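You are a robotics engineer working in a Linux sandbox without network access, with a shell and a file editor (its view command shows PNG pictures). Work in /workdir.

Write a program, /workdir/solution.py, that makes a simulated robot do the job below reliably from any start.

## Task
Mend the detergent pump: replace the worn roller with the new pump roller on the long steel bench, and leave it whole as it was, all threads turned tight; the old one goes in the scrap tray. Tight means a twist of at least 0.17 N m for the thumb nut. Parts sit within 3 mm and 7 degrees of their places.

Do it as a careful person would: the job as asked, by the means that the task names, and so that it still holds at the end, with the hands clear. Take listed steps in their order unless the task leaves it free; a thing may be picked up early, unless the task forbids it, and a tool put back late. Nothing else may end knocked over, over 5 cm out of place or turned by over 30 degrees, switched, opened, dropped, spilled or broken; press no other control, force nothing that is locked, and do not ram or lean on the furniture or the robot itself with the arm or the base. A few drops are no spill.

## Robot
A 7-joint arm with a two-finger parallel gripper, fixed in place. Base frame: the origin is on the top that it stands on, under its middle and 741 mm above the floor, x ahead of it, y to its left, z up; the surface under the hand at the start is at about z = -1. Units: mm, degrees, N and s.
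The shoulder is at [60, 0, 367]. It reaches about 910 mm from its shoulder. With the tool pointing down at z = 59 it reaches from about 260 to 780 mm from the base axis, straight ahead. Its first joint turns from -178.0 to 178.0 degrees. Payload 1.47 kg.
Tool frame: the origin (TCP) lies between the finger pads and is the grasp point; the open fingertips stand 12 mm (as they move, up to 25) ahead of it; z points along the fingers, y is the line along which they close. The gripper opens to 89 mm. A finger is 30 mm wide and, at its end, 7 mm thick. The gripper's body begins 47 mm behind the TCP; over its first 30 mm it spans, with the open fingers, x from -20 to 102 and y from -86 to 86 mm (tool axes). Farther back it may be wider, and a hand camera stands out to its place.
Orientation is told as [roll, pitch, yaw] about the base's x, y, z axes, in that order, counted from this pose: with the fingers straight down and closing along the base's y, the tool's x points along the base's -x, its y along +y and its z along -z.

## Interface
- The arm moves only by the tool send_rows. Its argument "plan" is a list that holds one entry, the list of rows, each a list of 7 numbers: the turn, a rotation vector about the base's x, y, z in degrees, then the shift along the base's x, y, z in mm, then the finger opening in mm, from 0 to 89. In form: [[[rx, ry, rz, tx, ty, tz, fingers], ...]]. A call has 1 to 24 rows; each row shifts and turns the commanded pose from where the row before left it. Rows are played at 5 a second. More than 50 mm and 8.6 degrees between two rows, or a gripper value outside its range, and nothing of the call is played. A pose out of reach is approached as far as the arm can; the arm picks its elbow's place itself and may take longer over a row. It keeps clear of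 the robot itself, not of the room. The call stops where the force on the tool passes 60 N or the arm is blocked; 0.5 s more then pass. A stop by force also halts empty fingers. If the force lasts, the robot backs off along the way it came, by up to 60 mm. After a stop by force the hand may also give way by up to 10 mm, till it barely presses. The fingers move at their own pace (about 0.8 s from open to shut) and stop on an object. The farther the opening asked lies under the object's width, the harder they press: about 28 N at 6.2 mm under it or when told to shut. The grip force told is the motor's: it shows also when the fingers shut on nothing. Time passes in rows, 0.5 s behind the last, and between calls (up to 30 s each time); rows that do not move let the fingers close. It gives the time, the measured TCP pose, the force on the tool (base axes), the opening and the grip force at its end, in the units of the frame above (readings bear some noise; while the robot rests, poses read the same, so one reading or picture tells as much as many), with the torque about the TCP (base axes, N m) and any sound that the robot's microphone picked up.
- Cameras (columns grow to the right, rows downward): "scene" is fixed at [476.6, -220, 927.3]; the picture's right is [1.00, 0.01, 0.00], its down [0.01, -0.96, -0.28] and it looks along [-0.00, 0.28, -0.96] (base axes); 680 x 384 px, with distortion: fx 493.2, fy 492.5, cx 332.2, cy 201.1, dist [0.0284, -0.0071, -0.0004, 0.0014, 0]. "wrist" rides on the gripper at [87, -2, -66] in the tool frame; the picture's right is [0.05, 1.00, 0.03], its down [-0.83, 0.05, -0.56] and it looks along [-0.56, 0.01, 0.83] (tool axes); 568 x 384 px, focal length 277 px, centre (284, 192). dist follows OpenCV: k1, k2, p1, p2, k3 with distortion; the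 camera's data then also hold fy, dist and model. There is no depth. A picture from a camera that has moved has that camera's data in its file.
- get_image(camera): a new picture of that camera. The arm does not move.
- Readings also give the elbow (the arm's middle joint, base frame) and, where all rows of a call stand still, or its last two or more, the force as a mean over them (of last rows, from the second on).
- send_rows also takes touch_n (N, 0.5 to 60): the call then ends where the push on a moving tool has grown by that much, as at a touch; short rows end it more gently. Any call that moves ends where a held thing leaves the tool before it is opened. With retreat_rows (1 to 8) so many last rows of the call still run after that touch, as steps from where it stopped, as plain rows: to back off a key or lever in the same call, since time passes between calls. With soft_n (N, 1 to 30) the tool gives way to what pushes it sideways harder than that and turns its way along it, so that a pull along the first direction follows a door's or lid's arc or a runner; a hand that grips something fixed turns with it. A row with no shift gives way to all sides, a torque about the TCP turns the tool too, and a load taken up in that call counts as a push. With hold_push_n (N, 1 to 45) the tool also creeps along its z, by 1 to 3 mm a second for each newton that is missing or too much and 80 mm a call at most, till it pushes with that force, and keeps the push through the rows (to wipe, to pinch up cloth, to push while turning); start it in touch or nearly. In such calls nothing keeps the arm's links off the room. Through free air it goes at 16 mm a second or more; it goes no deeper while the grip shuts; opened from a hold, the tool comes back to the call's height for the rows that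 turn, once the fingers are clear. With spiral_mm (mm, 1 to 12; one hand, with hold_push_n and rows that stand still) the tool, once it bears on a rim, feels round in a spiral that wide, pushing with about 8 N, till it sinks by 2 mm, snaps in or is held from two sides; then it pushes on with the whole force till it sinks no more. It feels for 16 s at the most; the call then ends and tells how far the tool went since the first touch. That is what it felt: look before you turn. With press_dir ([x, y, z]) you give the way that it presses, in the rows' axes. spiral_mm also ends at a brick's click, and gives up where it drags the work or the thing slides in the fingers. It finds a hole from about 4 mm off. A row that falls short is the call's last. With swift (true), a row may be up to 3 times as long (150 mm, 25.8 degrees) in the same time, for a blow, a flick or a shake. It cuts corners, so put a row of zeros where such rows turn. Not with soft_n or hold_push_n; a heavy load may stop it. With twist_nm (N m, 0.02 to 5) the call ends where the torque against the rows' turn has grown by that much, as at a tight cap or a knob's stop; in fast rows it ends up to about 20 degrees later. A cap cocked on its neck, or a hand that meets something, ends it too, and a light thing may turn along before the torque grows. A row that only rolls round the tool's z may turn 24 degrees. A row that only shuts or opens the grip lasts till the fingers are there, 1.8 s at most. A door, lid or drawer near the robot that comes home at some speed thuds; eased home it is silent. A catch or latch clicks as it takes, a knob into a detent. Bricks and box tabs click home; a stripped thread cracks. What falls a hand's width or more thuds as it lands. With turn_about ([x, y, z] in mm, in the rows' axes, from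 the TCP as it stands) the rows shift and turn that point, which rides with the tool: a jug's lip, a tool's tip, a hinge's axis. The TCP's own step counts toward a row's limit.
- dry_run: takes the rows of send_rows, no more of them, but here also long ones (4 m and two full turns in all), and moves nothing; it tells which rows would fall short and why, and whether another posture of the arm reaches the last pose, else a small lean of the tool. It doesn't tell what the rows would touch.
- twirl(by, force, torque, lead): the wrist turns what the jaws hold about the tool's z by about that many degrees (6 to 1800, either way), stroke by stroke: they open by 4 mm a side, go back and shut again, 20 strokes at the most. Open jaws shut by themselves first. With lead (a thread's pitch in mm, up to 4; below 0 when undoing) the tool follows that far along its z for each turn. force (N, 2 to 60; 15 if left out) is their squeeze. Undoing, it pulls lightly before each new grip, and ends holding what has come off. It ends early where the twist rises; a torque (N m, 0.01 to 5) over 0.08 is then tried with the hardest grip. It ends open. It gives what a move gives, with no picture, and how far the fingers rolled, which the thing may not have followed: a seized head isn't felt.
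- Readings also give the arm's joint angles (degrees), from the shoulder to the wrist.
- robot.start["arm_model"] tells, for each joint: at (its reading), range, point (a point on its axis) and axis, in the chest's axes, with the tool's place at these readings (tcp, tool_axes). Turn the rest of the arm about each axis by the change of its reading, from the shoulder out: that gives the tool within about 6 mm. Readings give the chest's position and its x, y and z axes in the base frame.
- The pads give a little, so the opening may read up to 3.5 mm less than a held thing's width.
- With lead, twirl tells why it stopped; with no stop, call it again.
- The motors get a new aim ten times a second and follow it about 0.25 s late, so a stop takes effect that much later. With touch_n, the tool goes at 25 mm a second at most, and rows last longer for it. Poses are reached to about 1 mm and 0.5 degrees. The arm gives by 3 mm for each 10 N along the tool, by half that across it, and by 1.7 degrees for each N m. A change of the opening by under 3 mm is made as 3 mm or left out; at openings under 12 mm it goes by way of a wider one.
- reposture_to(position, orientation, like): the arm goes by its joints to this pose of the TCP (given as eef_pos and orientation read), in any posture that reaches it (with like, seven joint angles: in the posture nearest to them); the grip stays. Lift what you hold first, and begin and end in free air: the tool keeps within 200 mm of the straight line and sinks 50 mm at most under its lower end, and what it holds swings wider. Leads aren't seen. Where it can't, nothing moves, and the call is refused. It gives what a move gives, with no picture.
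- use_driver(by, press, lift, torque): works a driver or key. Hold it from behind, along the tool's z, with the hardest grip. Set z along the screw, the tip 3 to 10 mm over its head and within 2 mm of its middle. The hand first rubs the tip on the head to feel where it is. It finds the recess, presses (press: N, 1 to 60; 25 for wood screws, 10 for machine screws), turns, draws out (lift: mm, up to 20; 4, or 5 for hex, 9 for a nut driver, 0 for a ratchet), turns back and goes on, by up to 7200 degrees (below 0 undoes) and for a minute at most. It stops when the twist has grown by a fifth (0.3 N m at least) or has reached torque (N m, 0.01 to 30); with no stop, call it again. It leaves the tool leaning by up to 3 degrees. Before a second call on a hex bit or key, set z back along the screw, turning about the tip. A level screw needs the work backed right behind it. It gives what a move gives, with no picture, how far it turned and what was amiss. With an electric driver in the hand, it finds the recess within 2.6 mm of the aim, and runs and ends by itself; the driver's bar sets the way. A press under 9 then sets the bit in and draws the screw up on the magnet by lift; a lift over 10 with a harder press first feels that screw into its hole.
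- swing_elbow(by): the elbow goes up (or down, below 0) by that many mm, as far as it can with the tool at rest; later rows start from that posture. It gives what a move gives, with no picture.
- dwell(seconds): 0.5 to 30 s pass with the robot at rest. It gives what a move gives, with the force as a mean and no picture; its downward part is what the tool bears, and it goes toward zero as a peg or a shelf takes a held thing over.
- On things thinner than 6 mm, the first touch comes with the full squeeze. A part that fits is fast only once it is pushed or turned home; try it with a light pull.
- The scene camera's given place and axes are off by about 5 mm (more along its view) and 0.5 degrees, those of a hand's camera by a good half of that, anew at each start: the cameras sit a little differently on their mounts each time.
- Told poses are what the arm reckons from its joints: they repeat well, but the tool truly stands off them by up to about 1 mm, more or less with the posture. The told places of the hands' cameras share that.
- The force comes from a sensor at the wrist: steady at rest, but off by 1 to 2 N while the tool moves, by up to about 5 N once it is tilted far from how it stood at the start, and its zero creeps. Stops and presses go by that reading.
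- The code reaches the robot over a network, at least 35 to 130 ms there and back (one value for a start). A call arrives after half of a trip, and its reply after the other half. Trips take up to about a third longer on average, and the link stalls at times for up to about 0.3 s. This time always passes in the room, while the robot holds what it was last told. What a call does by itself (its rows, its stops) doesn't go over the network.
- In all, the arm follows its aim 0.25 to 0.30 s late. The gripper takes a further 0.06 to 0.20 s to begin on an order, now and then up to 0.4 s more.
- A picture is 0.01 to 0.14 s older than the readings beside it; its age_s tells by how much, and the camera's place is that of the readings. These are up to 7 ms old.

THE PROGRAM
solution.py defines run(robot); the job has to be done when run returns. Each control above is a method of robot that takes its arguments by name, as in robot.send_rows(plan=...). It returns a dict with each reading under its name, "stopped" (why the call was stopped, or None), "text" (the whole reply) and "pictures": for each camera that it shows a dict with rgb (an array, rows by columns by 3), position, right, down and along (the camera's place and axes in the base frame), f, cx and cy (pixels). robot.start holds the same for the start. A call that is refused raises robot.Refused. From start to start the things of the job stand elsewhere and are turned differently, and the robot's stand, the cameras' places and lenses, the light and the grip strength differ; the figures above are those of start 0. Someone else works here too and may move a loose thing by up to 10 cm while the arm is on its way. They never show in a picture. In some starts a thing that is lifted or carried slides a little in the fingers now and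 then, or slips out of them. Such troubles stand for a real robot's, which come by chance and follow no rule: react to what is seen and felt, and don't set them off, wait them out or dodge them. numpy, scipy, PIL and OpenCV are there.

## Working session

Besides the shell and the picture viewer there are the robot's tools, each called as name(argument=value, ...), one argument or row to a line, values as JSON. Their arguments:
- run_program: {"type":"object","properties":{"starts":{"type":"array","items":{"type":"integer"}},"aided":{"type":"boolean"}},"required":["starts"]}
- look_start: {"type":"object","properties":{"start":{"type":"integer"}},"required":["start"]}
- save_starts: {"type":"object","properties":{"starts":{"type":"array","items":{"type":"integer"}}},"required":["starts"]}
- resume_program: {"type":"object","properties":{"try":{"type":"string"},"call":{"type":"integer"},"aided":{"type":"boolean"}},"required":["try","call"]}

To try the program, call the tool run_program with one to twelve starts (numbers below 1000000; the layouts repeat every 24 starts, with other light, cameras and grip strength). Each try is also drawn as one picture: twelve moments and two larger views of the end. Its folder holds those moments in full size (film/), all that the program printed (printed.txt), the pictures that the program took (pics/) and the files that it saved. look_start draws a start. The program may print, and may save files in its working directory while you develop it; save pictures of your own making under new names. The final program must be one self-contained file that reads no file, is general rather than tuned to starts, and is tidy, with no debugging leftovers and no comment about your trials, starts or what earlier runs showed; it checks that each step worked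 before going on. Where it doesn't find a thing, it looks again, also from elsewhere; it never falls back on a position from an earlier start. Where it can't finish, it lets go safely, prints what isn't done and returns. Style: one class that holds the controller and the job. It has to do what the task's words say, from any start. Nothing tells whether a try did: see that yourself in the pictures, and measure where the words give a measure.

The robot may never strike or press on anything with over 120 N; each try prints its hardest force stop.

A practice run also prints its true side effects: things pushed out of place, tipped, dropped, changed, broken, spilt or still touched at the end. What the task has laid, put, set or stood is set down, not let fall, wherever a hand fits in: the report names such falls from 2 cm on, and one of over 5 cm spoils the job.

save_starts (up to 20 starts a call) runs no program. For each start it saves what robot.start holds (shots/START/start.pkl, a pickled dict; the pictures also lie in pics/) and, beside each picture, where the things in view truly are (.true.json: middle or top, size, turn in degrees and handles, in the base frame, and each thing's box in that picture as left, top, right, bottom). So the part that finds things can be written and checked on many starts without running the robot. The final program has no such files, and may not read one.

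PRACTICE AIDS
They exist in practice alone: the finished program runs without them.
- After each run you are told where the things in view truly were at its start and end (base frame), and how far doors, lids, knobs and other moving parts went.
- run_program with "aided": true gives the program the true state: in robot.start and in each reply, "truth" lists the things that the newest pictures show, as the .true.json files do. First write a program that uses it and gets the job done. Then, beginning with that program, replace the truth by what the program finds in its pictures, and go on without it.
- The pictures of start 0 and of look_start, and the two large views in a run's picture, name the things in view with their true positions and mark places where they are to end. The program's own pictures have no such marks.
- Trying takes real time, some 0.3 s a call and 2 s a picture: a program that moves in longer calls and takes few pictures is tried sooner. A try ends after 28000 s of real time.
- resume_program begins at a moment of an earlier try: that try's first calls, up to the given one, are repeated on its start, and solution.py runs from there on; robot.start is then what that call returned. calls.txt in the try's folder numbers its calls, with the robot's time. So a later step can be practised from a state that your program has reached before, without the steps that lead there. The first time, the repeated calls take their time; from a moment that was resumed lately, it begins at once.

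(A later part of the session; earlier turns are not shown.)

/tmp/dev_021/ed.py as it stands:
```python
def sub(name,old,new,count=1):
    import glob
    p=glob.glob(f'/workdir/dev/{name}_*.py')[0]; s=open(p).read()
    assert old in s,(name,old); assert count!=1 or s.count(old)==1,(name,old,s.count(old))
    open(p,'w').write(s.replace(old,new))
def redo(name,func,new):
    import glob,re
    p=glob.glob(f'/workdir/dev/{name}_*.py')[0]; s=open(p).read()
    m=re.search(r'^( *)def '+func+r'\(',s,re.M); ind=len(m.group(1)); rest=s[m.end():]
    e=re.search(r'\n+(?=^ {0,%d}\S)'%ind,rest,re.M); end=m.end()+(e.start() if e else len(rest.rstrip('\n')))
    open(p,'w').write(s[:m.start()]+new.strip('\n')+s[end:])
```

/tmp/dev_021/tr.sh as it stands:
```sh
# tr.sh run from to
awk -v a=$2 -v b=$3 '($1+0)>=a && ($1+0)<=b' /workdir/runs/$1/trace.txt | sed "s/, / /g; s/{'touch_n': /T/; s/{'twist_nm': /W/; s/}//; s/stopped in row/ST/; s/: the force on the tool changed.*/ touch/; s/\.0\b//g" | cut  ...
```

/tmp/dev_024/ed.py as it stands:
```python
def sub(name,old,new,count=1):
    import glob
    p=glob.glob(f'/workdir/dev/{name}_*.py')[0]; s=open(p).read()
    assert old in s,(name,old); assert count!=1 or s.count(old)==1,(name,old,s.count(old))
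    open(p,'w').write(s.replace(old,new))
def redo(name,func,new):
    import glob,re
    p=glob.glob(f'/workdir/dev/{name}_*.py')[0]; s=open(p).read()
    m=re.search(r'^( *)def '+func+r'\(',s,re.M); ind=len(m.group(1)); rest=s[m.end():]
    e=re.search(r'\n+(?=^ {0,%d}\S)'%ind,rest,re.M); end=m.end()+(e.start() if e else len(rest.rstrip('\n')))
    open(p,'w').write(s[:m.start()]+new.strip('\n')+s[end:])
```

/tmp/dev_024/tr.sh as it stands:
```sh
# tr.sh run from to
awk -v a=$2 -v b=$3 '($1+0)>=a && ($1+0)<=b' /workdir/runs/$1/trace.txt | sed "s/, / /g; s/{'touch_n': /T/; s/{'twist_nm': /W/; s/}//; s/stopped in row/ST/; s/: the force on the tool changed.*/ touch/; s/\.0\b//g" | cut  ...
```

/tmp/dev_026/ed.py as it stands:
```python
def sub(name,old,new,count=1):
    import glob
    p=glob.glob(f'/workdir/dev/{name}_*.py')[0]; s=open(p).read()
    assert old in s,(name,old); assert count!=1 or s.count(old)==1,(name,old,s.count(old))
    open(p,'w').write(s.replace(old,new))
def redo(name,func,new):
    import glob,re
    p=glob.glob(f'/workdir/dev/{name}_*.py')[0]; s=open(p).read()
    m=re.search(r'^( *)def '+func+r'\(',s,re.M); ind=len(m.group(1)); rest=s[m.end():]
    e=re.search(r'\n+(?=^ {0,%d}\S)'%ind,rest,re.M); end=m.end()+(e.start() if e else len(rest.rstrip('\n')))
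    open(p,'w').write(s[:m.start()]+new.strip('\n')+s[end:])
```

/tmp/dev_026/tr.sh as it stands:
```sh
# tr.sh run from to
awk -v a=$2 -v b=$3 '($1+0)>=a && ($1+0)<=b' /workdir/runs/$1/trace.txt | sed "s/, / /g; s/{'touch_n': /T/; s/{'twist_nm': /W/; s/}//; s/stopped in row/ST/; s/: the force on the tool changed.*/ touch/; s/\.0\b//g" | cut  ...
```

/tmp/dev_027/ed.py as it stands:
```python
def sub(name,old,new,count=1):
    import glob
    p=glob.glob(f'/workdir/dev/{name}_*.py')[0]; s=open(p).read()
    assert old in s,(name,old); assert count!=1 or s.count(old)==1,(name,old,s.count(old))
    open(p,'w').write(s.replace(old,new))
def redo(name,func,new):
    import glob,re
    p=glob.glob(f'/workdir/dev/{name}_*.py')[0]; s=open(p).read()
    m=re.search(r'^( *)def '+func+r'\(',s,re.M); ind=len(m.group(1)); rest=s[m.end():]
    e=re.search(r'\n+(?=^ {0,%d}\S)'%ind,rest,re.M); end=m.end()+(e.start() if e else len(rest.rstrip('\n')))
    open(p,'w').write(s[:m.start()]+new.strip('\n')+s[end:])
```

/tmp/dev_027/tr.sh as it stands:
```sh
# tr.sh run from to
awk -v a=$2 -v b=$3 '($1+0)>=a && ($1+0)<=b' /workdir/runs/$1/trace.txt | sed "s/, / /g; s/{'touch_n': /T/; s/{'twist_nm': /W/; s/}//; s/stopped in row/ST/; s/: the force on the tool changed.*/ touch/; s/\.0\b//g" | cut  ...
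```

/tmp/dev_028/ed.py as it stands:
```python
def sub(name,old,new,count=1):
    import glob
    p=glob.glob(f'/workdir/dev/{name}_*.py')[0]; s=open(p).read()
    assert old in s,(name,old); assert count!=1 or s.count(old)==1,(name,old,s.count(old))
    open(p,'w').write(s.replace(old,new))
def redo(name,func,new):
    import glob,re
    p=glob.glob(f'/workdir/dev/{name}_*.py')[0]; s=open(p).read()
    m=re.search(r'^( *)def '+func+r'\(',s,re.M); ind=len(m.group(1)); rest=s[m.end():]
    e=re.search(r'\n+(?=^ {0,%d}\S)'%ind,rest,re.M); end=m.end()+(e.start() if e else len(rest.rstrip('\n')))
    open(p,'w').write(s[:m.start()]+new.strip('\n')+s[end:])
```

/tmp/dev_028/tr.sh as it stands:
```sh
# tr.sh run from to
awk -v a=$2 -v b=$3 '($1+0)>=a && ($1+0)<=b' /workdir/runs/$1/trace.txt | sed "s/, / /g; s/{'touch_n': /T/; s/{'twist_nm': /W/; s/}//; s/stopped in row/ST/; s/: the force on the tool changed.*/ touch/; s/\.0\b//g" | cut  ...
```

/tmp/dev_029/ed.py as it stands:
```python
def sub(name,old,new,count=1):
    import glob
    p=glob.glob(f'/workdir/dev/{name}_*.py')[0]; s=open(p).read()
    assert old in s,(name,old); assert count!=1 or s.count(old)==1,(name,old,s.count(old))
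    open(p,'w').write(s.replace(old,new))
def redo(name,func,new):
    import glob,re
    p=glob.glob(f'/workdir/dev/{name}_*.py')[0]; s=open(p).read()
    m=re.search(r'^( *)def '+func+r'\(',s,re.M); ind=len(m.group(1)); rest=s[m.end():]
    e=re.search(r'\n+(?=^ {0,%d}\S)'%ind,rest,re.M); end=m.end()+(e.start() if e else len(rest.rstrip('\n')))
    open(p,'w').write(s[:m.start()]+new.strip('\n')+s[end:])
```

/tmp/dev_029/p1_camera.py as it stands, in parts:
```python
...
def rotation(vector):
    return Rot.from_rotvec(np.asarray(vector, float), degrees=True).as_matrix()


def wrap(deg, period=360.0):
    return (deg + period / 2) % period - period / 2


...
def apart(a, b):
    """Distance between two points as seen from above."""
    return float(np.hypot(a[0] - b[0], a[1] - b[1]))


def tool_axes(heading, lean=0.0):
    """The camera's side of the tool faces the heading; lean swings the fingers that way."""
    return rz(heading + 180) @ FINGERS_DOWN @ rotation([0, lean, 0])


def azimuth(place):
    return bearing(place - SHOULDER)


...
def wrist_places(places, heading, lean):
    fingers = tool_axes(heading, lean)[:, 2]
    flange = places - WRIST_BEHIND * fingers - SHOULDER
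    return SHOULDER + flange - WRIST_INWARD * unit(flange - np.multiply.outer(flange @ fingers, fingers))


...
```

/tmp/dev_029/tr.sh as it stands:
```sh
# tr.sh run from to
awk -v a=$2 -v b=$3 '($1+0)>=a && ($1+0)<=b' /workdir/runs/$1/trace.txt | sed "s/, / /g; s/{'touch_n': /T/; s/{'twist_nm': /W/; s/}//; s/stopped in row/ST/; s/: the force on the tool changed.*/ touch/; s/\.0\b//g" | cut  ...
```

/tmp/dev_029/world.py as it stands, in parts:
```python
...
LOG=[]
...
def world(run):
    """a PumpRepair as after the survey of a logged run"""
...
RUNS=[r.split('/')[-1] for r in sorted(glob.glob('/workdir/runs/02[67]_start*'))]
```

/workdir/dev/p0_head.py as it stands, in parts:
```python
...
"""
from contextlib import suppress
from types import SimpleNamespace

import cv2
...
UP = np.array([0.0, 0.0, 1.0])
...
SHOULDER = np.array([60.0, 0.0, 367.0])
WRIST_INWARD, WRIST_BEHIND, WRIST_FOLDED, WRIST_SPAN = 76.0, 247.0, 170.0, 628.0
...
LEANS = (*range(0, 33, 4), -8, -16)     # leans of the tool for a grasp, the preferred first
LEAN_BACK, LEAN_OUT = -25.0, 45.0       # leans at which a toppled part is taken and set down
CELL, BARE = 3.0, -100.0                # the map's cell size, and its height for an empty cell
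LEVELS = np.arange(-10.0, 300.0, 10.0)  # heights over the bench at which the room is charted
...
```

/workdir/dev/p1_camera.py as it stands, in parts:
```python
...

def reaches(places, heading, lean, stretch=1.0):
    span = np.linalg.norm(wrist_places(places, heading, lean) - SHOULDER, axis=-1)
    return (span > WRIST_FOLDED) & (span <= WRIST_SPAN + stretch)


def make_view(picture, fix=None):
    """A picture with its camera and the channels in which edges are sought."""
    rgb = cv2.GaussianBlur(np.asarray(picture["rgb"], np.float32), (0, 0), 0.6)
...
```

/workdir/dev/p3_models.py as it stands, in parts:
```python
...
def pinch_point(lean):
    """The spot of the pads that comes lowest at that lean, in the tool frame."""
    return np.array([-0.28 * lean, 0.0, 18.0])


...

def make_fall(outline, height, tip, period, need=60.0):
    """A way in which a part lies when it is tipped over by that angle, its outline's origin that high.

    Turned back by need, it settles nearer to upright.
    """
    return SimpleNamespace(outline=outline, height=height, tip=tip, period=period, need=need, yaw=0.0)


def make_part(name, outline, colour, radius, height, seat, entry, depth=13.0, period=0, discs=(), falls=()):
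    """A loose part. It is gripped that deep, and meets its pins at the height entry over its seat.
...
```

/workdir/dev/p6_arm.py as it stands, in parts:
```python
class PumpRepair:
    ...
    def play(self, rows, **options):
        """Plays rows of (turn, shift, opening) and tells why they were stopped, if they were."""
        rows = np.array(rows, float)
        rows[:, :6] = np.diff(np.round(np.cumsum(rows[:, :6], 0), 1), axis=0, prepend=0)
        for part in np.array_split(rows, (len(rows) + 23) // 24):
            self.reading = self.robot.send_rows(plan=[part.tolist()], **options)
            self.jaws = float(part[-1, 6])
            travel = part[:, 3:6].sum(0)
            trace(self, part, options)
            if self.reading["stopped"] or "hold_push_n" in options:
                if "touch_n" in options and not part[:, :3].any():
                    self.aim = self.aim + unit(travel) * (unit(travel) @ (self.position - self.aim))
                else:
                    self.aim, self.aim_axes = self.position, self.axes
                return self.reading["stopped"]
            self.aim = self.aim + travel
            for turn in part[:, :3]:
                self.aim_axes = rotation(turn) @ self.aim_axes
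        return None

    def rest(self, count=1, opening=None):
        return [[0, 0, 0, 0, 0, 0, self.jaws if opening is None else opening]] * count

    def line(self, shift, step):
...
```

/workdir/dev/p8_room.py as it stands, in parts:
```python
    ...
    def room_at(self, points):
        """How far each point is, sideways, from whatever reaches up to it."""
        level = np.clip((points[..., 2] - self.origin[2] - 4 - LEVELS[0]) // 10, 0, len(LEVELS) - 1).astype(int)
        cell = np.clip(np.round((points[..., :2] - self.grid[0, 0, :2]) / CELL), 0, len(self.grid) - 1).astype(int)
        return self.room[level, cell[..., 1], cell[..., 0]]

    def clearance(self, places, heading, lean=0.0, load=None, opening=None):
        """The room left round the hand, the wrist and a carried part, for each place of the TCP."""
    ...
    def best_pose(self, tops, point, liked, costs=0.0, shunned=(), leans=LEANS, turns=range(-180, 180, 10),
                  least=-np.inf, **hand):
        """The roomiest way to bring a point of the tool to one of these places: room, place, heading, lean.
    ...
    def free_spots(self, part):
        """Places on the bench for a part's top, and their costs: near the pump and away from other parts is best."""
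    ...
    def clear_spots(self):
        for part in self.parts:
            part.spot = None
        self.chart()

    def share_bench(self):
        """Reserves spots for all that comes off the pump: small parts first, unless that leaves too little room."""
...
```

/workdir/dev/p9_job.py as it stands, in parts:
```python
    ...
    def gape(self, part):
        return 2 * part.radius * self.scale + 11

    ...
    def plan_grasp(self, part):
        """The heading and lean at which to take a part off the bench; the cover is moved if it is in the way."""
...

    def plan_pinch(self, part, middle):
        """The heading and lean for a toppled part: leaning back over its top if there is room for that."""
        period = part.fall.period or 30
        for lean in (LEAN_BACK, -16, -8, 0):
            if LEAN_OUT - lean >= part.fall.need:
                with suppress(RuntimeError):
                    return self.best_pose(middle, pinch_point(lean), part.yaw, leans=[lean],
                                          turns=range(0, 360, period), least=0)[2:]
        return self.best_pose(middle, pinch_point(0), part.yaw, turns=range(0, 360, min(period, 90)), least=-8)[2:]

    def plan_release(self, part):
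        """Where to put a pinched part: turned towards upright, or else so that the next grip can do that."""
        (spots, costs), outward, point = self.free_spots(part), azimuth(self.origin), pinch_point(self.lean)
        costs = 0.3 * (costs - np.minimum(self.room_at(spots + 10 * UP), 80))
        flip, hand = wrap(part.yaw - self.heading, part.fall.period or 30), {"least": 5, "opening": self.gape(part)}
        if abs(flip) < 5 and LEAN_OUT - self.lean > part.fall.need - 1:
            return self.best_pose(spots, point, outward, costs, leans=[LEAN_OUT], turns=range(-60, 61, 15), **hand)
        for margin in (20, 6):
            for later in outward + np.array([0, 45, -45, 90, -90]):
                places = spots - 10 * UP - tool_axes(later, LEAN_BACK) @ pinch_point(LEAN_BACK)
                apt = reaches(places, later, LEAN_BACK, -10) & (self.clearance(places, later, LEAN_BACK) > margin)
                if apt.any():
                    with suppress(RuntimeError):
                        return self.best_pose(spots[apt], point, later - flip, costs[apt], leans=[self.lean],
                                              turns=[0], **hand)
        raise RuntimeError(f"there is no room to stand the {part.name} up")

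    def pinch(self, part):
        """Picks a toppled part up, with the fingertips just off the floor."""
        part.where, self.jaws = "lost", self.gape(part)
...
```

```bash
cd /workdir && cat dev/p2_edges.py; cat dev/world.py
```

```text
# ---------------------------------------------------------------- outlines and their fit
# An outline has a row for each edge point: place, tangent, outward direction, channel,
# polarity (1: the channel is higher inside, -1: lower, 0: either) and whether it shows.

def edge_rows(place, tangent, outward, channel, polarity, shows=True):
    rows = np.empty((len(place), 12))
    rows[:, 0:3], rows[:, 3:6], rows[:, 6:9] = place, tangent, outward
    rows[:, 9], rows[:, 10], rows[:, 11] = channel, polarity, shows
    return rows


def rim(centre, radius, channel, polarity, count=32):
    angle = np.arange(count) * 2 * np.pi / count
    c, s, zero = np.cos(angle), np.sin(angle), np.zeros(count)
    outward = np.stack([c, s, zero], 1)
    return edge_rows(centre + radius * outward, np.stack([-s, c, zero], 1), outward, channel, polarity)


def flanks(top, radius, height, eye, channel, polarity, count=6):
    towards = (eye - top)[:2]
    spread = np.arccos(min(1.0, radius / max(np.hypot(*towards), 1e-6)))
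    angle = np.repeat(np.arctan2(towards[1], towards[0]) + np.array([-spread, spread]), count)
    outward = np.stack([np.cos(angle), np.sin(angle), 0 * angle], 1)
    drop = np.tile(np.linspace(0.1, 0.9, count), 2)[:, None] * height * UP
    return edge_rows(top + radius * outward - drop, UP, outward, channel, polarity, spread > 1.1)


def drum(radius, height, bevel, eye, channel, polarity, foot=True):
    """A cylinder that hangs from the origin: its top rim, its flanks and the near side of its foot."""
    upper = rim(-bevel * UP, radius - bevel, channel, polarity)
    lower = rim((bevel - height) * UP, radius - bevel, channel, polarity)
    sight = unit(eye - upper[:, :3])
    facing = np.sum(sight * upper[:, 6:9], 1)
    grazing = bevel * unit(upper[:, 6:9] * sight[:, 2:] - np.outer(facing, UP))
    near = facing > 0.12
    upper[:, :3] += np.where(near[:, None], bevel * UP, grazing)
    upper[near, 9:11] = LIGHT, 1
    upper[:, 11] = near | (facing < 0.0)
    lower[:, :3] += grazing
    lower[:, 11] = near & foot
    return np.vstack([upper, lower, flanks(0 * UP, radius, height, eye, channel, polarity)])


def slab(low, high, fillet, eye, channel, polarity, count=16):
    """The silhouette of a box with rounded edges, without its lower edges."""
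    low, high = np.array(low, float) + fillet, np.array(high, float) - fillet
    rows = []
    for along in range(3):
        a, b = (along + 1) % 3, (along + 2) % 3
        for side_a, side_b in ((1, 1), (1, -1), (-1, 1), (-1, -1)):
            side = np.zeros(3)
            side[a], side[b] = side_a, side_b
            if side[2] < 0:
                continue
            place = np.tile(np.where(side > 0, high, low), (count if along < 2 else count // 3, 1))
            place[:, along] = np.linspace(low[along] + 1, high[along] - 1, len(place))
            sight = place[0] - eye
            outward = np.zeros(3)
            outward[a], outward[b] = -sight[b], sight[a]
            outward = unit(outward * np.sign(outward @ side))
            shows = outward[a] * side_a > 0 and outward[b] * side_b > 0
            rows.append(edge_rows(place + fillet * outward, np.eye(3)[along], outward, channel, polarity, shows))
    return np.vstack(rows)


def placed(model, view, origin, axes, scale):
    """A model's outline in the base frame, as that view would see it."""
    rows = model(axes.T @ (view["eye"] - origin) / scale)
    rows[:, :9] = (rows[:, :9].reshape(-1, 3) @ axes.T).reshape(-1, 9)
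    rows[:, :3] = origin + scale * rows[:, :3]
    return rows


def image_normals(view, rows):
    pixels = project(view, rows[:, :3])
    tangent = unit(project(view, rows[:, :3] + 0.1 * rows[:, 3:6]) - pixels)
    normal = tangent[:, ::-1] * [1, -1]
    outward = project(view, rows[:, :3] + 0.1 * rows[:, 6:9]) - pixels
    return pixels, normal * np.where(np.sum(normal * outward, 1) < 0, -1, 1)[:, None]


def edge_strength(view, rows, pixels, normal):
    """The step of each row's channel across the edge, and the step that counts as a clear one."""
    inner = sample(view["channels"], pixels - 0.8 * normal)
    outer = sample(view["channels"], pixels + 0.8 * normal)
    step = np.where(rows[:, 9] == BLUE, (inner - outer)[..., 1], (inner - outer)[..., 0])
    step = np.where(rows[:, 10] == 0, np.abs(step), step * rows[:, 10])
    return step, (2.5 + 0.02 * (inner + outer)[..., 0]) * np.where(rows[:, 9] == FAINT, 0.5, 1.0)


def match_edges(view, rows, span):
    """For each row the nearby edge in the picture (span in pixels), its normal and a weight."""
    pixels, normal = image_normals(view, rows)
    offsets = np.arange(-span - 0.5, span + 0.6, 0.5)
    step, clear = edge_strength(view, rows, pixels + offsets[:, None, None] * normal, normal)
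    peak = (step[1:-1] >= step[:-2]) & (step[1:-1] >= step[2:])
    merit = np.sqrt(np.maximum(step / clear, 0))[1:-1] * peak
    best = np.argmax(merit * np.exp(-0.5 * (offsets[1:-1, None] / (0.7 * span)) ** 2), 0)
    index = np.arange(len(rows))
    before, here, after = (step[best + k, index] for k in range(3))
    shift = np.clip(0.5 * (after - before) / np.maximum(2 * here - before - after, 1e-6), -1, 1)
    found = pixels + (offsets[best + 1] + 0.5 * shift)[:, None] * normal
    visible = (rows[:, 11] > 0) & in_sight(view, pixels)
    weight = np.clip(merit[best, index] ** 2 - 0.5, 0, 1) * visible * in_sight(view, found)
    return found, normal, weight, visible


def fit(scene, guess, spread, spans=(6, 3, 2), prior=None):
    """Fits the parameters of scene(x), a list of (view, outline), to the pictures' edges.

    Returns them, and for each outline the share of its visible points that lie on an edge.
    """
    x = np.array(guess, float)
    prior = x.copy() if prior is None else np.asarray(prior, float)
    spread = np.asarray(spread, float)

    def misses(at):
        pixels = np.vstack([project(view, rows[:, :3]) for view, rows in scene(at)])
        return np.sum((pixels - found) * normal, 1)

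    for span in spans:
        matches = [match_edges(view, rows, span) for view, rows in scene(x)]
        found, normal, weight, visible = (np.concatenate(part) for part in zip(*matches))
        miss = misses(x)
        slope = np.stack([(misses(x + 1e-3 * step) - miss) / 1e-3 for step in np.diag(spread)], 1)
        change = np.zeros(len(x))
        for tolerance in np.geomspace(0.6 * span, 0.2 * span, 8):
            trust = weight / (1 + ((miss + slope @ change) / tolerance) ** 2) ** 2
            change = -np.linalg.solve(slope.T @ (trust[:, None] * slope) + np.eye(len(x)),
                                      slope.T @ (trust * miss) + (x - prior) / spread)
        x += change * spread
    cuts = np.cumsum([len(match[2]) for match in matches])[:-1]
    good = np.split(weight * (np.abs(misses(x)) < 1.0), cuts)
    return x, [g.sum() / max(v.sum(), 12) for g, v in zip(good, np.split(visible, cuts))]


def agreed(shares):
    """The share that two views at least, and half of them, bear out."""
    return sorted(shares)[-min(len(shares), max(2, len(shares) // 2))]
import sys,glob,json,re,ast,time,pickle,os
exec(open('/workdir/dev/off.py').read())
exec(''.join(open(f).read() for f in sorted(glob.glob('/workdir/dev/p[6-9]*_*.py'))))
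LOG=[]
def log(*a): LOG.append(a)
def trace(*a): pass
def world(run):
    """a PumpRepair as after the survey of a logged run"""
    d='/workdir/runs/'+run
    sh,o,yaw,sc,fix=logline(d,'closed')[:5]
    lines=open(d+'/trace.txt').read().splitlines()
    l=[l for l in lines if re.match(r'\d+ t\d',l)][0]
    m=re.search(r"> (\[.*?\]) e .* o (\[.*?\]) F .* g ([\d.]+) j (\[.*?\])",l)
    start={'eef_pos':eval(m[1]),'orientation':eval(m[2]),'opening':89.0,'joint angles':eval(m[4])}
    j=PumpRepair(SimpleNamespace(start=start))
    j.origin,j.yaw,j.scale,j.fix=np.array(o),yaw,sc,np.array(fix)
    c=f'/tmp/world_{run}.pkl'
    if not os.path.exists(c):
        calls=[int(l.split()[0]) for l in lines if re.match(r'\d+ pic',l) and abs(eval(re.search(r'\[.*?\]',l)[0])[2]-400)<4 and not any(x.startswith('REPOSTURE') and x.endswith('@'+l.split()[0]) for x in lines)][:13]
        far=[runview(run,k) for k in calls]
        j.map_bench(far); j.see_tray(far,j.origin); j.see_part(j.new,far,j.origin,330)
        pickle.dump((j.grid,j.relief,j.tray,j.new.where,j.new.top),open(c,'wb'))
    j.grid,j.relief,j.tray,j.new.where,j.new.top=pickle.load(open(c,'rb'))
    j.chart()
    return j
RUNS=[r.split('/')[-1] for r in sorted(glob.glob('/workdir/runs/02[67]_start*'))]
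```

```bash
cd /workdir && sh dev/tr.sh 032_start66 160 192; ls runs/032_start66/pics | sed -n 1,200p | tr '\n' ' ' | cut -c1-1500
```

```text
160 t272 n21 [-166.6 0.1 0.7 0] 36  > [362.9 -468.2 334.2] e [0.9 0.3 -0.8] o [-0.1 0 26] F [0.4 0.3 0.2] T -0.01 g 36 j [-31 19 -31 95 10 69 90] 
161 t275 n8 [0 0 0 -271.9] 36  > [362.1 -468.2 63.5] e [0.1 0.3 0.4] o [-0.1 0 26.2] F [0.3 0.5 0.7] T -0.01 g 36 j [-38 43 -20 106 24 35 81] 
162 t276 n4 [0 -0.1 -0.2 -18.4] 36 T6 > [362.2 -469 44.8] e [0.3 -0.3 0.1] o [-0.1 0 26.2] F [0.4 0.1 0.7] T 0 g 36 j [-39 45 -19 105 25 34 80] 
163 t278 n4 [0 -0.2 0.6 -15.7] 36 T6 > [362.4 -468.5 29.4] e [0.7 -0.4 0.4] o [-0.1 0 26.2] F [-0.1 -0.3 0.7] T 0.01 g 36 j [-40 48 -18 104 25 32 80] 
164 t281 n12 [0 0 0 -14] 36 T3 > [362.3 -468.7 17] e [0.6 -0.6 2] o [-0.1 0 26.2] F [0.1 -0.1 0.7] T 0 g 36.3 j [-40 49 -17 104 26 31 80] ST 12 touch
165 t282 n1 [0 0 0 1.5] 36  > [361.7 -468.2 18.1] e [-0 -0.1 -0.4] o [-0.1 0 26.2] F [0.2 0.1 0.4] T 0 g 36 j [-40 49 -17 104 26 31 80] 
166 t283 n1 [0 0 0 0] 0  > [361.6 -468.4 18.1] e [-0.1 -0.3 -0.4] o [-0.1 0 26.1] F [0.3 0 0.4] T 0 g 25.5 j [-40 49 -17 104 26 31 80] 
167 t284 n2 [0 0 0 45] 0  > [362 -467.3 62.8] e [0.3 0.8 -0.7] o [-0.1 0 26.2] F [0.4 0.4 -0.2] T -0.01 g 25.5 j [-38 43 -20 106 24 35 81] 
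168 t285 n1 [0 0 0 9.7] 0  > [361.7 -467.8 72.4] e [-0 0.3 -0.8] o [-0.1 0 26.1] F [0.3 0.3 -0.2] T 0 g 25.5 j [-38 42 -21 106 24 36 81] 
169 t286 n3 [-22.8 -79.8 -25.1 0] 0  > [282.4 -493.4 73.3] e [0.5 -0.2 0.1] o [-0.2 0 3.4] F [0.5 0.2 0.2] T 0 g 25.5 j [-41 41 -26 110 29 36 91] 
170 t288 n8 [0 0 0 -34] 0 T3 > [282.3 -492.9 39.1] e [0.4 0.3 -0.1] o [-0.1 0 3.5] F [0.4 -0.1 0.3] T 0 g 25.5 j [-42 45 -24 109 32 32 90] 
171 t293 n24 [0 0 0 -28] 0 T3 > [282.4 -493.3 18] e [0.5 -0.1 6.8] o [-0.1 0 3.5] F [0 -0.1 0.6] T 0.01 g 25.2 j [-44 48 -22 107 33 31 89] ST 21 touch
172 t295 n4 [0 0 0 1.5] 36  > [282.4 -493.1 19.6] e [0.5 0.1 0.1] o [-0.1 0 3.5] F [0.3 0.1 0.3] T 0 g 36.3 j [-43 48 -22 107 33 31 89] 
173 t297 n4 [0 0 0 45] 36  > [282.4 -493.1 64.1] e [0.5 0.1 -0.4] o [-0.1 0 3.5] F [0.2 0.4 0.3] T -0.01 g 36.3 j [-41 42 -26 110 30 35 90] 
174 t298 n1 [0 0 0 0] 36  > [282.4 -493 64.1] e [0.5 0.2 -0.4] o [-0.1 0 3.5] F [0 0.3 0.5] T -0.01 g 36.3 j [-41 42 -26 110 30 35 90] 
175 t300 n8 [0 0 0 270.5] 36  > [281.5 -493 334.4] e [-0.4 0.2 -0.6] o [-0.2 -0.1 3.5] F [0.3 0.1 0.1] T 0 g 36.3 j [-30 17 -40 99 12 68 103] 
176 pic [281.7 -493.2 334.5] [-0.1 -0.1 3.3] 36.3
177 t305 n14 [110.9 -12.1 27.4 0.5] 36  > [269.5 -466 334.7] e [-0.1 -0.2 -0.3] o [-0.1 0.1 114.4] F [-0.2 -0.1 0.2] T 0 g 36.3 j [-64 8 -2 107 0 66 0] 
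178 t306 n1 [0 0 0 0] 36  > [269.3 -466.2 334.6] e [-0.3 -0.4 -0.4] o [-0.1 0.1 114.2] F [-0.1 -0.1 0.2] T 0 g 36.3 j [-64 8 -2 107 0 66 0] 
179 pic [269.3 -466.2 334.6] [-0.1 0.1 114.2] 36.3
180 t308 n9 [70 12.3 -27.4 0] 36  > [282 -493.7 335] e [0.1 -0.5 0] o [-0.1 -0.1 -175.7] F [0.2 0.1 0.5] T 0.01 g 36.3 j [-67 14 2 99 0 68 -70] 
181 t309 n1 [0 0 0 0] 36  > [281.9 -493.7 335] e [0 -0.5 0] o [-0.1 -0.1 -175.6] F [0.1 0.1 0.4] T 0 g 36.3 j [-67 14 2 99 0 68 -70] 
182 pic [281.9 -493.7 335] [-0.1 -0.1 -175.6] 36.3
183 t313 n4 [-2 1.5 0.1 0] 36  > [283.4 -493.3 335.1] e [0 -0.2 0.1] o [-0.1 -24.8 -177.8] F [-0.3 -1.4 0.2] T -0.09 g 36.3 j [-60 24 4 85 -23 86 -53] 
184 t316 n8 [0 0 0 -270.6] 36  > [283 -493.3 65.3] e [-0.4 -0.2 0.9] o [0 -24.8 -177.8] F [-0.5 -0.9 0.5] T -0.06 g 36.3 j [-60 46 2 96 -28 55 -41] 
185 t319 n4 [0 0.3 0.2 -18.9] 36 T6 > [284 -492.3 45.1] e [0.3 0.6 -0.4] o [-0.1 -24.8 -177.8] F [-0.6 -1.4 0.6] T -0.08 g 36.3 j [-59 48 1 95 -28 53 -40] 
186 t320 n3 [0 -0.7 -0.8 -14.7] 36 T6 > [282.8 -493.7 30.6] e [-0.2 -0 -0.2] o [0 -24.8 -177.8] F [-0.3 -1 0.4] T -0.06 g 36.3 j [-59 50 1 94 -29 52 -40] 
187 t322 n12 [0 0 0 -14] 36 T3 > [282.6 -494.2 20.9] e [-0.4 -0.5 4.1] o [-0.1 -24.8 -177.8] F [-0.9 -0.7 0.8] T -0.06 g 36.3 j [-59 52 1 94 -29 51 -39] ST 10 touch
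188 t323 n1 [0 0 0 1.5] 36  > [282.9 -493.1 22.1] e [-0.1 0.6 -0.3] o [0 -24.8 -177.8] F [-0.7 -0.7 0.1] T -0.05 g 36.3 j [-59 51 1 94 -29 51 -39] 
189 t325 n1 [0 0 0 0] 0  > [282.9 -493.1 22] e [-0.1 0.6 -0.4] o [0 -24.8 -177.8] F [-0.6 -0.7 0.2] T -0.04 g 0 j [-59 51 1 94 -29 51 -39] 
190 t326 n1 [0 0 0 0] 36  > [282.9 -493.1 22] e [-0.1 0.6 -0.4] o [0 -24.8 -177.8] F [-0.7 -0.6 0.1] T -0.04 g 36 j [-59 51 1 94 -29 51 -39] 
191 t327 n2 [0 0 0 0] 36  > [282.9 -493.1 22] e [-0.1 0.6 -0.4] o [0 -24.8 -177.8] F [-0.7 -0.7 0.1] T -0.04 g 36 j [-59 51 1 94 -29 51 -39] 
192 t331 n14 [0 0 0 35] 36 T5 > [283.2 -493.2 57.6] e [0.2 0.5 0.2] o [0 -24.8 -177.8] F [-0.5 -0.9 0] T -0.07 g 36 j [-59 47 1 96 -28 54 -41] 
000_scene.json 000_scene.png 000_wrist.json 000_wrist.png 001_scene.json 001_scene.png 006_wrist.json 006_wrist.png 009_wrist.json 009_wrist.png 013_wrist.json 013_wrist.png 016_wrist.json 016_wrist.png 020_wrist.json 020_wrist.png 023_wrist.json 023_wrist.png 027_wrist.json 027_wrist.png 030_wrist.json 030_wrist.png 034_wrist.json 034_wrist.png 037_wrist.json 037_wrist.png 041_wrist.json 041_wrist.png 044_wrist.json 044_wrist.png 048_wrist.json 048_wrist.png 051_wrist.json 051_wrist.png 056_wrist.json 056_wrist.png 060_wrist.json 060_wrist.png 063_wrist.json 063_wrist.png 067_wrist.json 067_wrist.png 076_wrist.json 076_wrist.png 121_wrist.json 121_wrist.png 135_wrist.json 135_wrist.png 143_wrist.json 143_wrist.png 154_scene.json 154_scene.png 155_wrist.json 155_wrist.png 159_wrist.json 159_wrist.png 162_wrist.json 162_wrist.png 185_wrist.json 185_wrist.png 189_wrist.json 189_wrist.png 211_wrist.json 211_wrist.png 215_wrist.json 215_wrist.png 227_scene.json 227_scene.png 228_wrist.json 228_wrist.png 232_wrist.json 232_wrist.png 235_wrist.json 235_wrist.png 238_scene.json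 238_scene.png 239_wrist.json 239_wrist.png 242_wrist.json 242_wrist.png 245_wrist.json 245_wrist.png 248_wrist.json 248_wrist.png 252_scene.json 252_scene.png 253_wrist.json 253_wrist.png 256_wrist.json 256_wrist.png 259_wrist.json 259_wrist.png 262_wrist.json 262_wrist.png 263_scene.json 263_scene.png 264_wrist.json 264_wrist.png 268_wrist.json 268_wrist.png 275_wrist.json 275_wrist.png 285_scene.json 285_sc
```

```bash
cd /workdir && python3 - <<'E'
from PIL import Image
import glob
def near(run,k):
    fs=sorted(glob.glob(f'runs/{run}/pics/*_wrist.png'))
    return fs
a=Image.open('runs/032_start66/pics/235_wrist.png'); b=Image.open('runs/032_start66/pics/232_wrist.png')
fs=near('032_start24012',0); c=Image.open(fs[-3]); d=Image.open(fs[-2])
im=Image.new('RGB',(1136,768)); im.paste(a,(0,0)); im.paste(b,(568,0)); im.paste(c,(0,384)); im.paste(d,(568,384)); im.save('/tmp/v.png')
E
```

```text
(no output)
```

View /tmp/v.png

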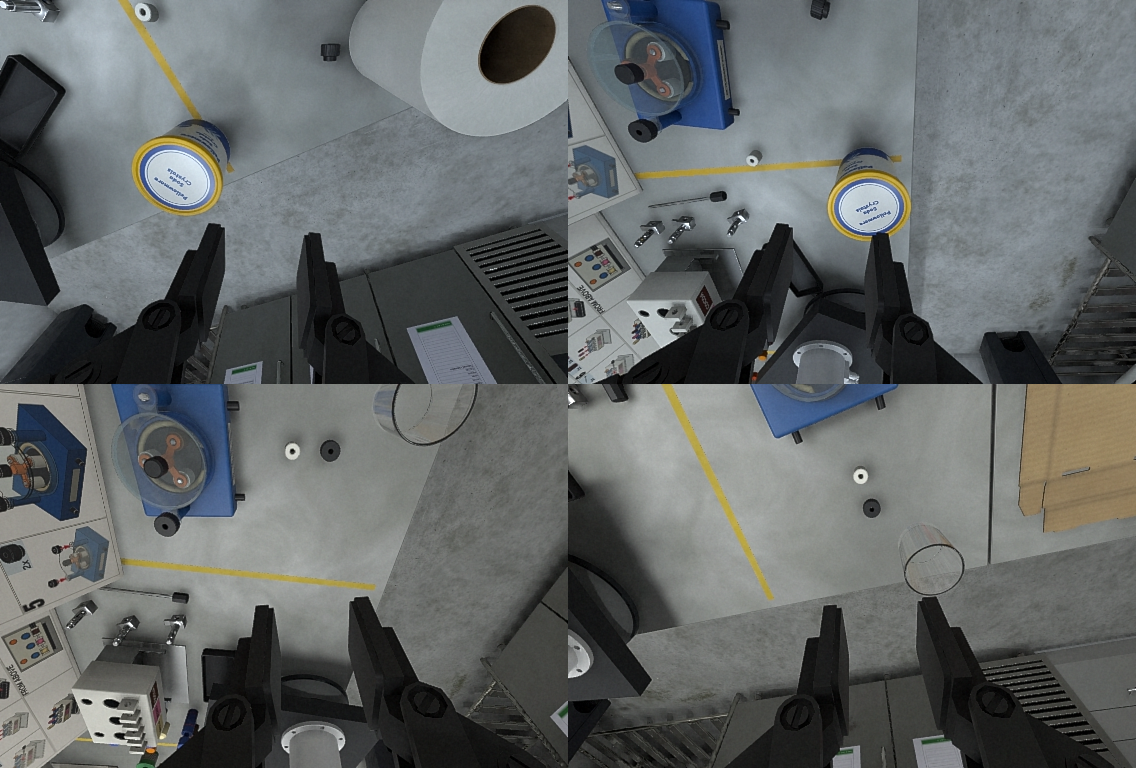

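```bash
cd /workdir && for s in 24012 53 69 81; do echo == $s $(grep "^closed" runs/032_start$s/log.txt | cut -c1-120); grep "^DROP\|^seen" runs/032_start$s/log.txt | grep -A1 "^DROP" | grep -v "^--" | cut -c1-110; done; grep -v "^see \|^pose room" runs/032_start24012/log.txt | awk '/@691/{f=1} f' | head -30
```

```text
== 24012 closed 0.91 [509.39, 314.26, -9.17] 14.05 1.0249 [-1.45, 0.93, 1.78, -0.18, 0.13, 0.19] [1.2, -0.07] @44 closed 0.88 [509.26, 314.28, -9.94] 14.05 1.0265 [-1.88, 1.39, 2.09, -0.26, 0.07, 0.17] [1.81, 0.11] @57 closed 0.88 [509.27, 314.27, -7.81] 14.05 1.0265 [-1.86, 2.51, 0.32, -0.25, 0.08, 0.17] [1.8, 0.1] @60
DROP thumb nut [((-61, 0, 104), 0, 0), ((191, -207, 11), 90, -157)] @126
seen thumb nut toppled [747.99, 155.78, 4.81] -55.39 @140
DROP thumb nut [((-135, -75, 8), 0, 173), ((-61, 0, 104), 0, 0)] @208
seen thumb nut toppled [397.38, 208.15, 6.35] -34.22 @216
DROP thumb nut [((-61, 0, 104), 0, 0), ((21, -152, 8), 0, 89)] @308
seen thumb nut bench [568.17, 170.4, 12.2] -60.54 @315
DROP thumb nut [((-61, 0, 104), 0, 0), ((-23, -216, 11), 90, 102)] @338
seen thumb nut toppled [536.93, 96.56, 4.81] -156.62 @345
DROP thumb nut [((-61, 0, 104), 0, 0), ((29, -144, 10), 58, -32)] @413
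seen thumb nut toppled [571.8, 179.19, 6.35] -141.51 @420
DROP new roller [((-122, -327, 8), 88, -21), ((0, 24, 57), 0, 0)] @491
seen new roller toppled [470.0, -33.31, 2.04] 82.01 @498
DROP new roller [((-82, -213, 8), 90, -2), ((0, 24, 57), 0, 0)] @578
seen new roller toppled [481.27, 86.77, 2.04] -75.94 @585
DROP new roller [((-73, -222, 8), 90, 15), ((0, 24, 57), 0, 0)] @653
seen new roller toppled [492.09, 81.08, 2.04] -64.63 @661
== 53 closed 0.91 [316.55, -568.57, -12.92] 286.66 1.0342 [-1.68, 1.94, 2.3, 0.17, 0.14, -0.05] [0.04, 1.29] @44 closed 0.87 [316.51, -568.4, -13.4] 286.7 1.0347 [-2.66, 2.3, 2.84, 0.1, 0.02, -0.05] [0.29, 1.78] @57 closed 0.87 [316.5, -568.39, -8.32] 286.7 1.0347 [-2.46, 5.0, -1.45, 0.11, 0.01, -0.04] [0.28, 1.76] @60
DROP thumb nut [((-61, 0, 107), 0, -55), ((-55, -135, 12), 90, -128)] @138
seen thumb nut toppled [171.89, -551.01, 4.41] 69.95 @145
DROP new roller [((76, -277, 9), 90, -174)] @240
seen new roller toppled [73.42, -721.31, 1.61] 20.39 @247
DROP new roller [((56, -164, 9), 90, 7)] @346
seen new roller toppled [176.6, -669.01, 1.61] 27.43 @353
DROP new roller [((76, -158, 9), 90, 0)] @443
seen new roller toppled [187.44, -687.49, 1.61] 18.56 @450
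== 69 closed 0.9 [162.81, 473.91, -5.0] 46.1 0.9933 [-0.34, 0.18, 0.06, 0.07, -0.04, 0.1] [0.2, 0.22] @43 closed 0.89 [162.93, 473.7, -4.25] 46.04 0.9916 [-0.57, 0.04, 0.15, 0.13, -0.06, 0.06] [0.24, 0.28] @56 closed 0.89 [162.94, 473.7, -1.37] 46.04 0.9916 [-0.35, 1.61, -2.22, 0.13, -0.06, 0.06] [0.23, 0.27] @59
DROP thumb nut [((-117, -233, 9), 180, 78), ((-59, 0, 101), 0, 1)] @137
seen thumb nut toppled [245.58, 230.65, 12.31] 158.08 @144
DROP thumb nut [((-129, -59, 9), 180, -98), ((-59, 0, 101), 0, 1)] @313
seen thumb nut bench [115.08, 340.12, 17.96] 310.56 @320
DROP thumb nut [((-131, 84, 12), 90, 4), ((-59, 0, 101), 0, 1)] @370
seen thumb nut toppled [6.59, 439.99, 10.82] 142.56 @380
DROP thumb nut [((-131, -36, 12), 90, 173), ((-59, 0, 101), 0, 1)] @473
seen thumb nut toppled [95.12, 356.31, 10.82] 126.04 @480
DROP thumb nut [((-171, -174, 9), 180, -134), ((-59, 0, 101), 0, 1)] @527
seen thumb nut toppled [166.11, 232.6, 12.31] 77.2 @534
DROP new roller [] @584
seen new roller toppled [295.43, 437.79, 8.15] -82.09 @595
DROP new roller [((-78, -83, 9), 90, -147), ((0, 22, 56), 0, 1)] @643
seen new roller toppled [166.64, 360.04, 8.15] -9.82 @651
== 81 closed 0.89 [113.2, 641.71, -5.56] 56.55 1.0329 [-0.03, -0.49, 0.5, 0.12, 0.31, 0.07] [1.05, 0.21] @43 closed 0.86 [113.19, 641.65, -5.42] 56.58 1.0334 [-0.27, -0.31, 0.39, 0.12, 0.28, 0.08] [1.44, 0.2] @56 closed 0.86 [113.2, 641.64, -0.35] 56.59 1.0332 [-0.56, 1.98, -4.06, 0.12, 0.27, 0.08] [1.43, 0.18] @59
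DROP thumb nut [((-159, -68, 9), 180, 38), ((-61, 0, 105), 0, 0)] @131
seen thumb nut toppled [82.11, 472.54, 13.9] 119.36 @138
DROP thumb nut [((-416, 122, 19), 59, -127), ((-61, 0, 105), 0, 0)] @230
seen new roller toppled [492.06, 81.01, 2.04] -59.3 @691
turn up 90 20.08 0 @691
release [428.92, 130.14, 15.79] 105.55 0.04 @699
REPOSTURE 43.6 [7.6, -21.7, 10.9, 136.9, 4.3, 64.3, -3.7] @711
seen new roller toppled [428.05, 131.64, 2.04] 32.61 @717
turn up 90 12.93 -25.0 @717
release [548.92, 178.14, 15.79] 29.96 45.0 @725
seen new roller bench [549.39, 175.91, 15.79] 32.61 @739
AFTER None bench [((5, -142, 10), 0, 143)] @741
```

```bash
cd /workdir && cp -r dev /tmp/dev_032 && python3 - <<'E'
exec(open('/workdir/dev/ed.py').read())
redo('p1','reaches','''
def reaches(places, heading, lean, stretch=1.0):
    """Whether the arm can come down to these poses, neither overstretched nor folded against itself."""
    wrist = wrist_places(places, heading, lean) - SHOULDER
    folded = np.linalg.norm(wrist[..., :2], axis=-1) < WRIST_FOLDED + np.clip(1.5 * lean, 0, 40)
    return ~folded & (np.linalg.norm(wrist, axis=-1) <= WRIST_SPAN + stretch)
''')
sub('p6','''                self.aim_axes = rotation(turn) @ self.aim_axes
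        return None
''','''                self.aim_axes = rotation(turn) @ self.aim_axes
            if "touch_n" in options and np.linalg.norm(self.position - self.aim) > 12:
                self.aim, self.aim_axes = self.position, self.axes
                raise RuntimeError("the arm did not get where it should")
        return None
''')
sub('p0','''LEAN_BACK, LEAN_OUT = -25.0, 45.0       # leans at which a toppled part is taken and set down
''','''LEAN_BACK, LEAN_OUT = -25.0, 45.0       # leans at which a toppled part is best taken and set down
''')
redo('p3','make_fall','''
def make_fall(outline, height, tip, period, need=60.0):
    """A way in which a part lies when it is tipped over by that angle, its outline's origin that high.

    Turned back by need, it settles nearer to upright; leans are the grips from which the hand can do that.
    """
    leans = [lean for lean in (LEAN_BACK, -16, -8, 0) if LEAN_OUT - lean >= need]
    return SimpleNamespace(outline=outline, height=height, tip=tip, period=period, leans=leans, yaw=0.0)
''')
redo('p9','plan_pinch','''
    def plan_pinch(self, part, middle):
        """The heading and lean for a toppled part: leaning back over its top if there is room for that."""
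        period = part.fall.period or 30
        for lean in part.fall.leans:
            with suppress(RuntimeError):
                return self.best_pose(middle, pinch_point(lean), part.yaw, leans=[lean],
                                      turns=range(0, 360, period), least=0)[2:]
        return self.best_pose(middle, pinch_point(0), part.yaw, turns=range(0, 360, min(period, 90)), least=-8)[2:]
''')
redo('p9','plan_release','''
    def plan_release(self, part):
        """Where to put a pinched part: turned towards upright, or else so that the next grip can do that."""
        (spots, costs), outward, point = self.free_spots(part), azimuth(self.origin), pinch_point(self.lean)
        costs = 0.3 * (costs - np.minimum(self.room_at(spots + 10 * UP), 80))
        period, hand = part.fall.period or 30, {"least": 5, "opening": self.gape(part)}
        flip = wrap(part.yaw - self.heading, period)
        if abs(flip) < 5 and self.lean < max(part.fall.leans) + 1:
            return self.best_pose(spots, point, outward, costs, leans=[LEAN_OUT], turns=range(-60, 61, 15), **hand)
        for margin, lean, turn in product((20, 4), part.fall.leans, (0, 30, -30, 60, -60, 90, -90, 120, -120)):
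            later = outward + turn
            places = spots - 10 * UP - tool_axes(later, lean) @ pinch_point(lean)
            apt = reaches(places, later, lean, -10) & (self.clearance(places, later, lean) > margin)
            if apt.any():
                with suppress(RuntimeError):
                    return self.best_pose(spots[apt], point, later - flip, costs[apt], leans=[self.lean],
                                          turns=range(0, 360, period), **hand)
        raise RuntimeError(f"there is no room to stand the {part.name} up")
''')
sub('p0','from contextlib import suppress\n','from contextlib import suppress\nfrom itertools import product\n')
E
cat > /tmp/t_rel.py <<'E'
exec(open('/workdir/dev/world.py').read())
from multiprocessing import Pool
def one(run):
    j=world(run); out=[]
    t=time.time()
    j.share_bench(); rooms=[round(float(a[1])) for a in LOG if a[0]=='pose room'][-4:]
    g=j.plan_grasp(j.new); rooms.append((round(float([a for a in LOG if a[0]=='pose room'][-1][1])),g[1]))
    for p in (j.cover,j.retainer,j.nuts[1]):
        p.top,p.yaw=p.spot; p.where='bench'
    j.clear_spots()
    for part,fi in ((j.nuts[0],0),(j.nuts[0],2),(j.worn,0)):
        part.where='lost'; part.fall=part.falls[fi]; s=''
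        for lean,flip in ((-25,0),(0,0),(0,90),(0,180),(16,0),(32,0),(32,90),(32,180)):
            h=azimuth(j.origin); j.aim_axes=tool_axes(h,lean); j.jaws=0
            j.reading=dict(j.reading); j.reading['eef_pos']=list(j.origin+150*UP); j.reading['joint angles']=[0]*7
            part.yaw=h+flip
            try:
                r=j.plan_release(part); s+='U' if r[3]==45 else 'm'
            except RuntimeError as e: s+='X'
        out.append(s)
    return run,round(apart(j.origin,SHOULDER)),rooms,out,round(time.time()-t)
with Pool(4) as p:
    for r in p.imap(one,RUNS): print(*r,flush=True)
E
nproc; timeout 560 python3 /tmp/t_rel.py
```

```text
2
026_start36 548 [35, 34, 24, 35, (22, 0)] ['UUmmmmmm', 'Ummmmmmm', 'Ummmmmmm'] 23
026_start4 470 [24, 25, 17, 19, (-4, 0)] ['UUmmmmmm', 'Ummmmmmm', 'Ummmmmmm'] 23
026_start40 454 [35, 34, 33, 34, (3, 0)] ['UUmmmmmm', 'Ummmmmmm', 'Ummmmmmm'] 23
026_start41 531 [7, 31, 15, 16, (14, 0)] ['UUmmmmmm', 'Ummmmmmm', 'Ummmmmmm'] 29
026_start42 586 [26, 21, 18, 12, (-5, 0)] ['UUmmmmmm', 'Ummmmmmm', 'Ummmmmmm'] 24
026_start43 594 [35, 31, 35, 35, (6, 0)] ['UUmmmmmm', 'Ummmmmmm', 'Ummmmmmm'] 24
026_start44 308 [35, 29, 24, 12, (22, 0)] ['XXmmmmmm', 'Xmmmmmmm', 'Ummmmmmm'] 24
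026_start45 485 [12, 26, 18, 31, (-1, 4)] ['UUmmmmmm', 'Ummmmmmm', 'Ummmmmmm'] 24
026_start46 561 [35, 35, 34, 35, (7, 8)] ['UUmmmmmm', 'Ummmmmmm', 'Ummmmmmm'] 22
026_start47 502 [33, 35, 35, 18, (30, 0)] ['UUmmmmmm', 'Ummmmmmm', 'Ummmmmmm'] 24
026_start48 426 [35, 35, 35, 33, (3, 0)] ['UUmmmmmm', 'Ummmmmmm', 'Ummmmmmm'] 23
026_start49 541 [35, 35, 16, 35, (11, 0)] ['UUmmmmmm', 'Ummmmmmm', 'Ummmmmmm'] 24
027_start44 308 [35, 28, 24, 12, (22, 0)] ['XUmmmmmm', 'Xmmmmmmm', 'Ummmmmmm'] 24
027_start50 533 [35, 26, 28, 13, (2, 8)] ['UUmmmmmm', 'Ummmmmmm', 'Ummmmmmm'] 23
027_start51 604 [35, 35, 35, 23, (35, 0)] ['UUmmmmmm', 'Ummmmmmm', 'Ummmmmmm'] 23
027_start52 469 [23, 22, 17, 30, (-5, 0)] ['UUmmmmmm', 'Ummmmmmm', 'Ummmmmmm'] 22
027_start53 624 [34, 12, 33, 23, (-5, -16)] ['XXmXmmmm', 'Xmmmmmmm', 'XmmmmmXm'] 26
027_start54 458 [35, 35, 34, 35, (-5, 0)] ['UUmmmmmm', 'Ummmmmmm', 'Ummmmmmm'] 23
027_start55 590 [34, 35, 35, 25, (3, 0)] ['UUmmmmmm', 'Ummmmmmm', 'Ummmmmmm'] 23
027_start56 526 [35, 35, 35, 35, (7, 0)] ['UUmmmmmm', 'Ummmmmmm', 'Ummmmmmm'] 23
027_start57 644 [35, 35, 35, 33, (-4, 20)] ['UUmmmmmm', 'Ummmmmmm', 'Ummmmmmm'] 22
027_start58 505 [35, 30, 25, 21, (3, 0)] ['UUmmmmmm', 'Ummmmmmm', 'Ummmmmmm'] 23
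027_start59 446 [31, 18, 16, 25, (35, 0)] ['UUmmmmmm', 'Ummmmmmm', 'Ummmmmmm'] 22
027_start61 519 [35, 35, 18, 35, (-5, 0)] ['UUmmmmmm', 'Ummmmmmm', 'Ummmmmmm'] 20
```

```bash
cd /workdir && python3 - <<'E'
exec(open('/workdir/dev/ed.py').read())
sub('p9','''            return self.best_pose(spots, point, outward, costs, leans=[LEAN_OUT], turns=range(-60, 61, 15), **hand)
''','''            for turns in (range(-60, 61, 15), range(-120, 121, 5)):
                with suppress(RuntimeError):
                    return self.best_pose(spots, point, outward, costs, leans=[LEAN_OUT], turns=turns, **hand)
''')
E
sed -i "s/s+='U' if r\[3\]==45 else 'm'/s+=f'U{wrap(r[2]-azimuth(r[1])):.0f},' if r[3]==45 else 'm'/; s/p.imap(one,RUNS)/p.imap(one,[r for r in RUNS if r[-2:] in ('44','53')])/" /tmp/t_rel.py; timeout 560 python3 /tmp/t_rel.py; grep -h "^release.* 45.0" runs/03*/log.txt | awk '{print $5}' | sort -n | uniq | tr '\n' ' '
```

```text
026_start44 308 [35, 29, 24, 12, (22, 0)] ['U20,U21,mmmmmm', 'U20,mmmmmmm', 'U25,mmmmmmm'] 18
027_start44 308 [35, 28, 24, 12, (22, 0)] ['U20,U54,mmmmmm', 'U20,mmmmmmm', 'U25,mmmmmmm'] 18
027_start53 624 [34, 12, 33, 23, (-5, -16)] ['mmmXmmmm', 'mmmmmmmm', 'mmmmmmXm'] 20
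-41.71 -41.37 -26.53 12.87 13.14 13.63 22.43 29.96 75.61 
```

```bash
cd /workdir && cat > /tmp/t53.py <<'E'
exec(open('/workdir/dev/world.py').read())
j=world('027_start53'); j.share_bench()
for p in (j.cover,j.retainer,j.nuts[1]):
    p.top,p.yaw=p.spot; p.where='bench'
j.clear_spots()
part=j.nuts[0]; part.where='lost'; part.fall=part.falls[0]
h=azimuth(j.origin); j.aim_axes=tool_axes(h,-25); j.jaws=0
j.reading=dict(j.reading); j.reading['eef_pos']=list(j.origin+150*UP); j.reading['joint angles']=[0]*7
spots,costs=j.free_spots(part)
for lean in (45,40,35):
    for turns in (range(-60,61,15),range(-120,121,5)):
        r=j.best_pose(spots,pinch_point(-25),h,0,leans=[lean],turns=turns,opening=j.gape(part)); print(lean,round(r[0],1),r[1].round(),round(wrap(r[2]-h)))
H=np.clip(j.heights,0,255).astype(np.uint8); im=cv2.applyColorMap(H,cv2.COLORMAP_JET); im[j.heights<-50]=255
im=cv2.resize(im,None,fx=3,fy=3,interpolation=0)
for s in spots:
    c=((s[:2]-j.grid[0,0,:2])).astype(int); cv2.circle(im,tuple(int(v) for v in c),1,(0,160,0),-1)
cv2.imwrite('/tmp/v.png',im[::-1])
E
python3 /tmp/t53.py
```

```text
45 -9.3 [ 124. -688.   12.] 60
45 -4.0 [ 108. -680.   12.] -95
40 -3.6 [ 188. -664.   12.] -60
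40 1.0 [ 172. -664.   12.] -95
35 -0.1 [ 148. -688.   12.] -45
35 8.0 [ 108. -680.   12.] -75
```

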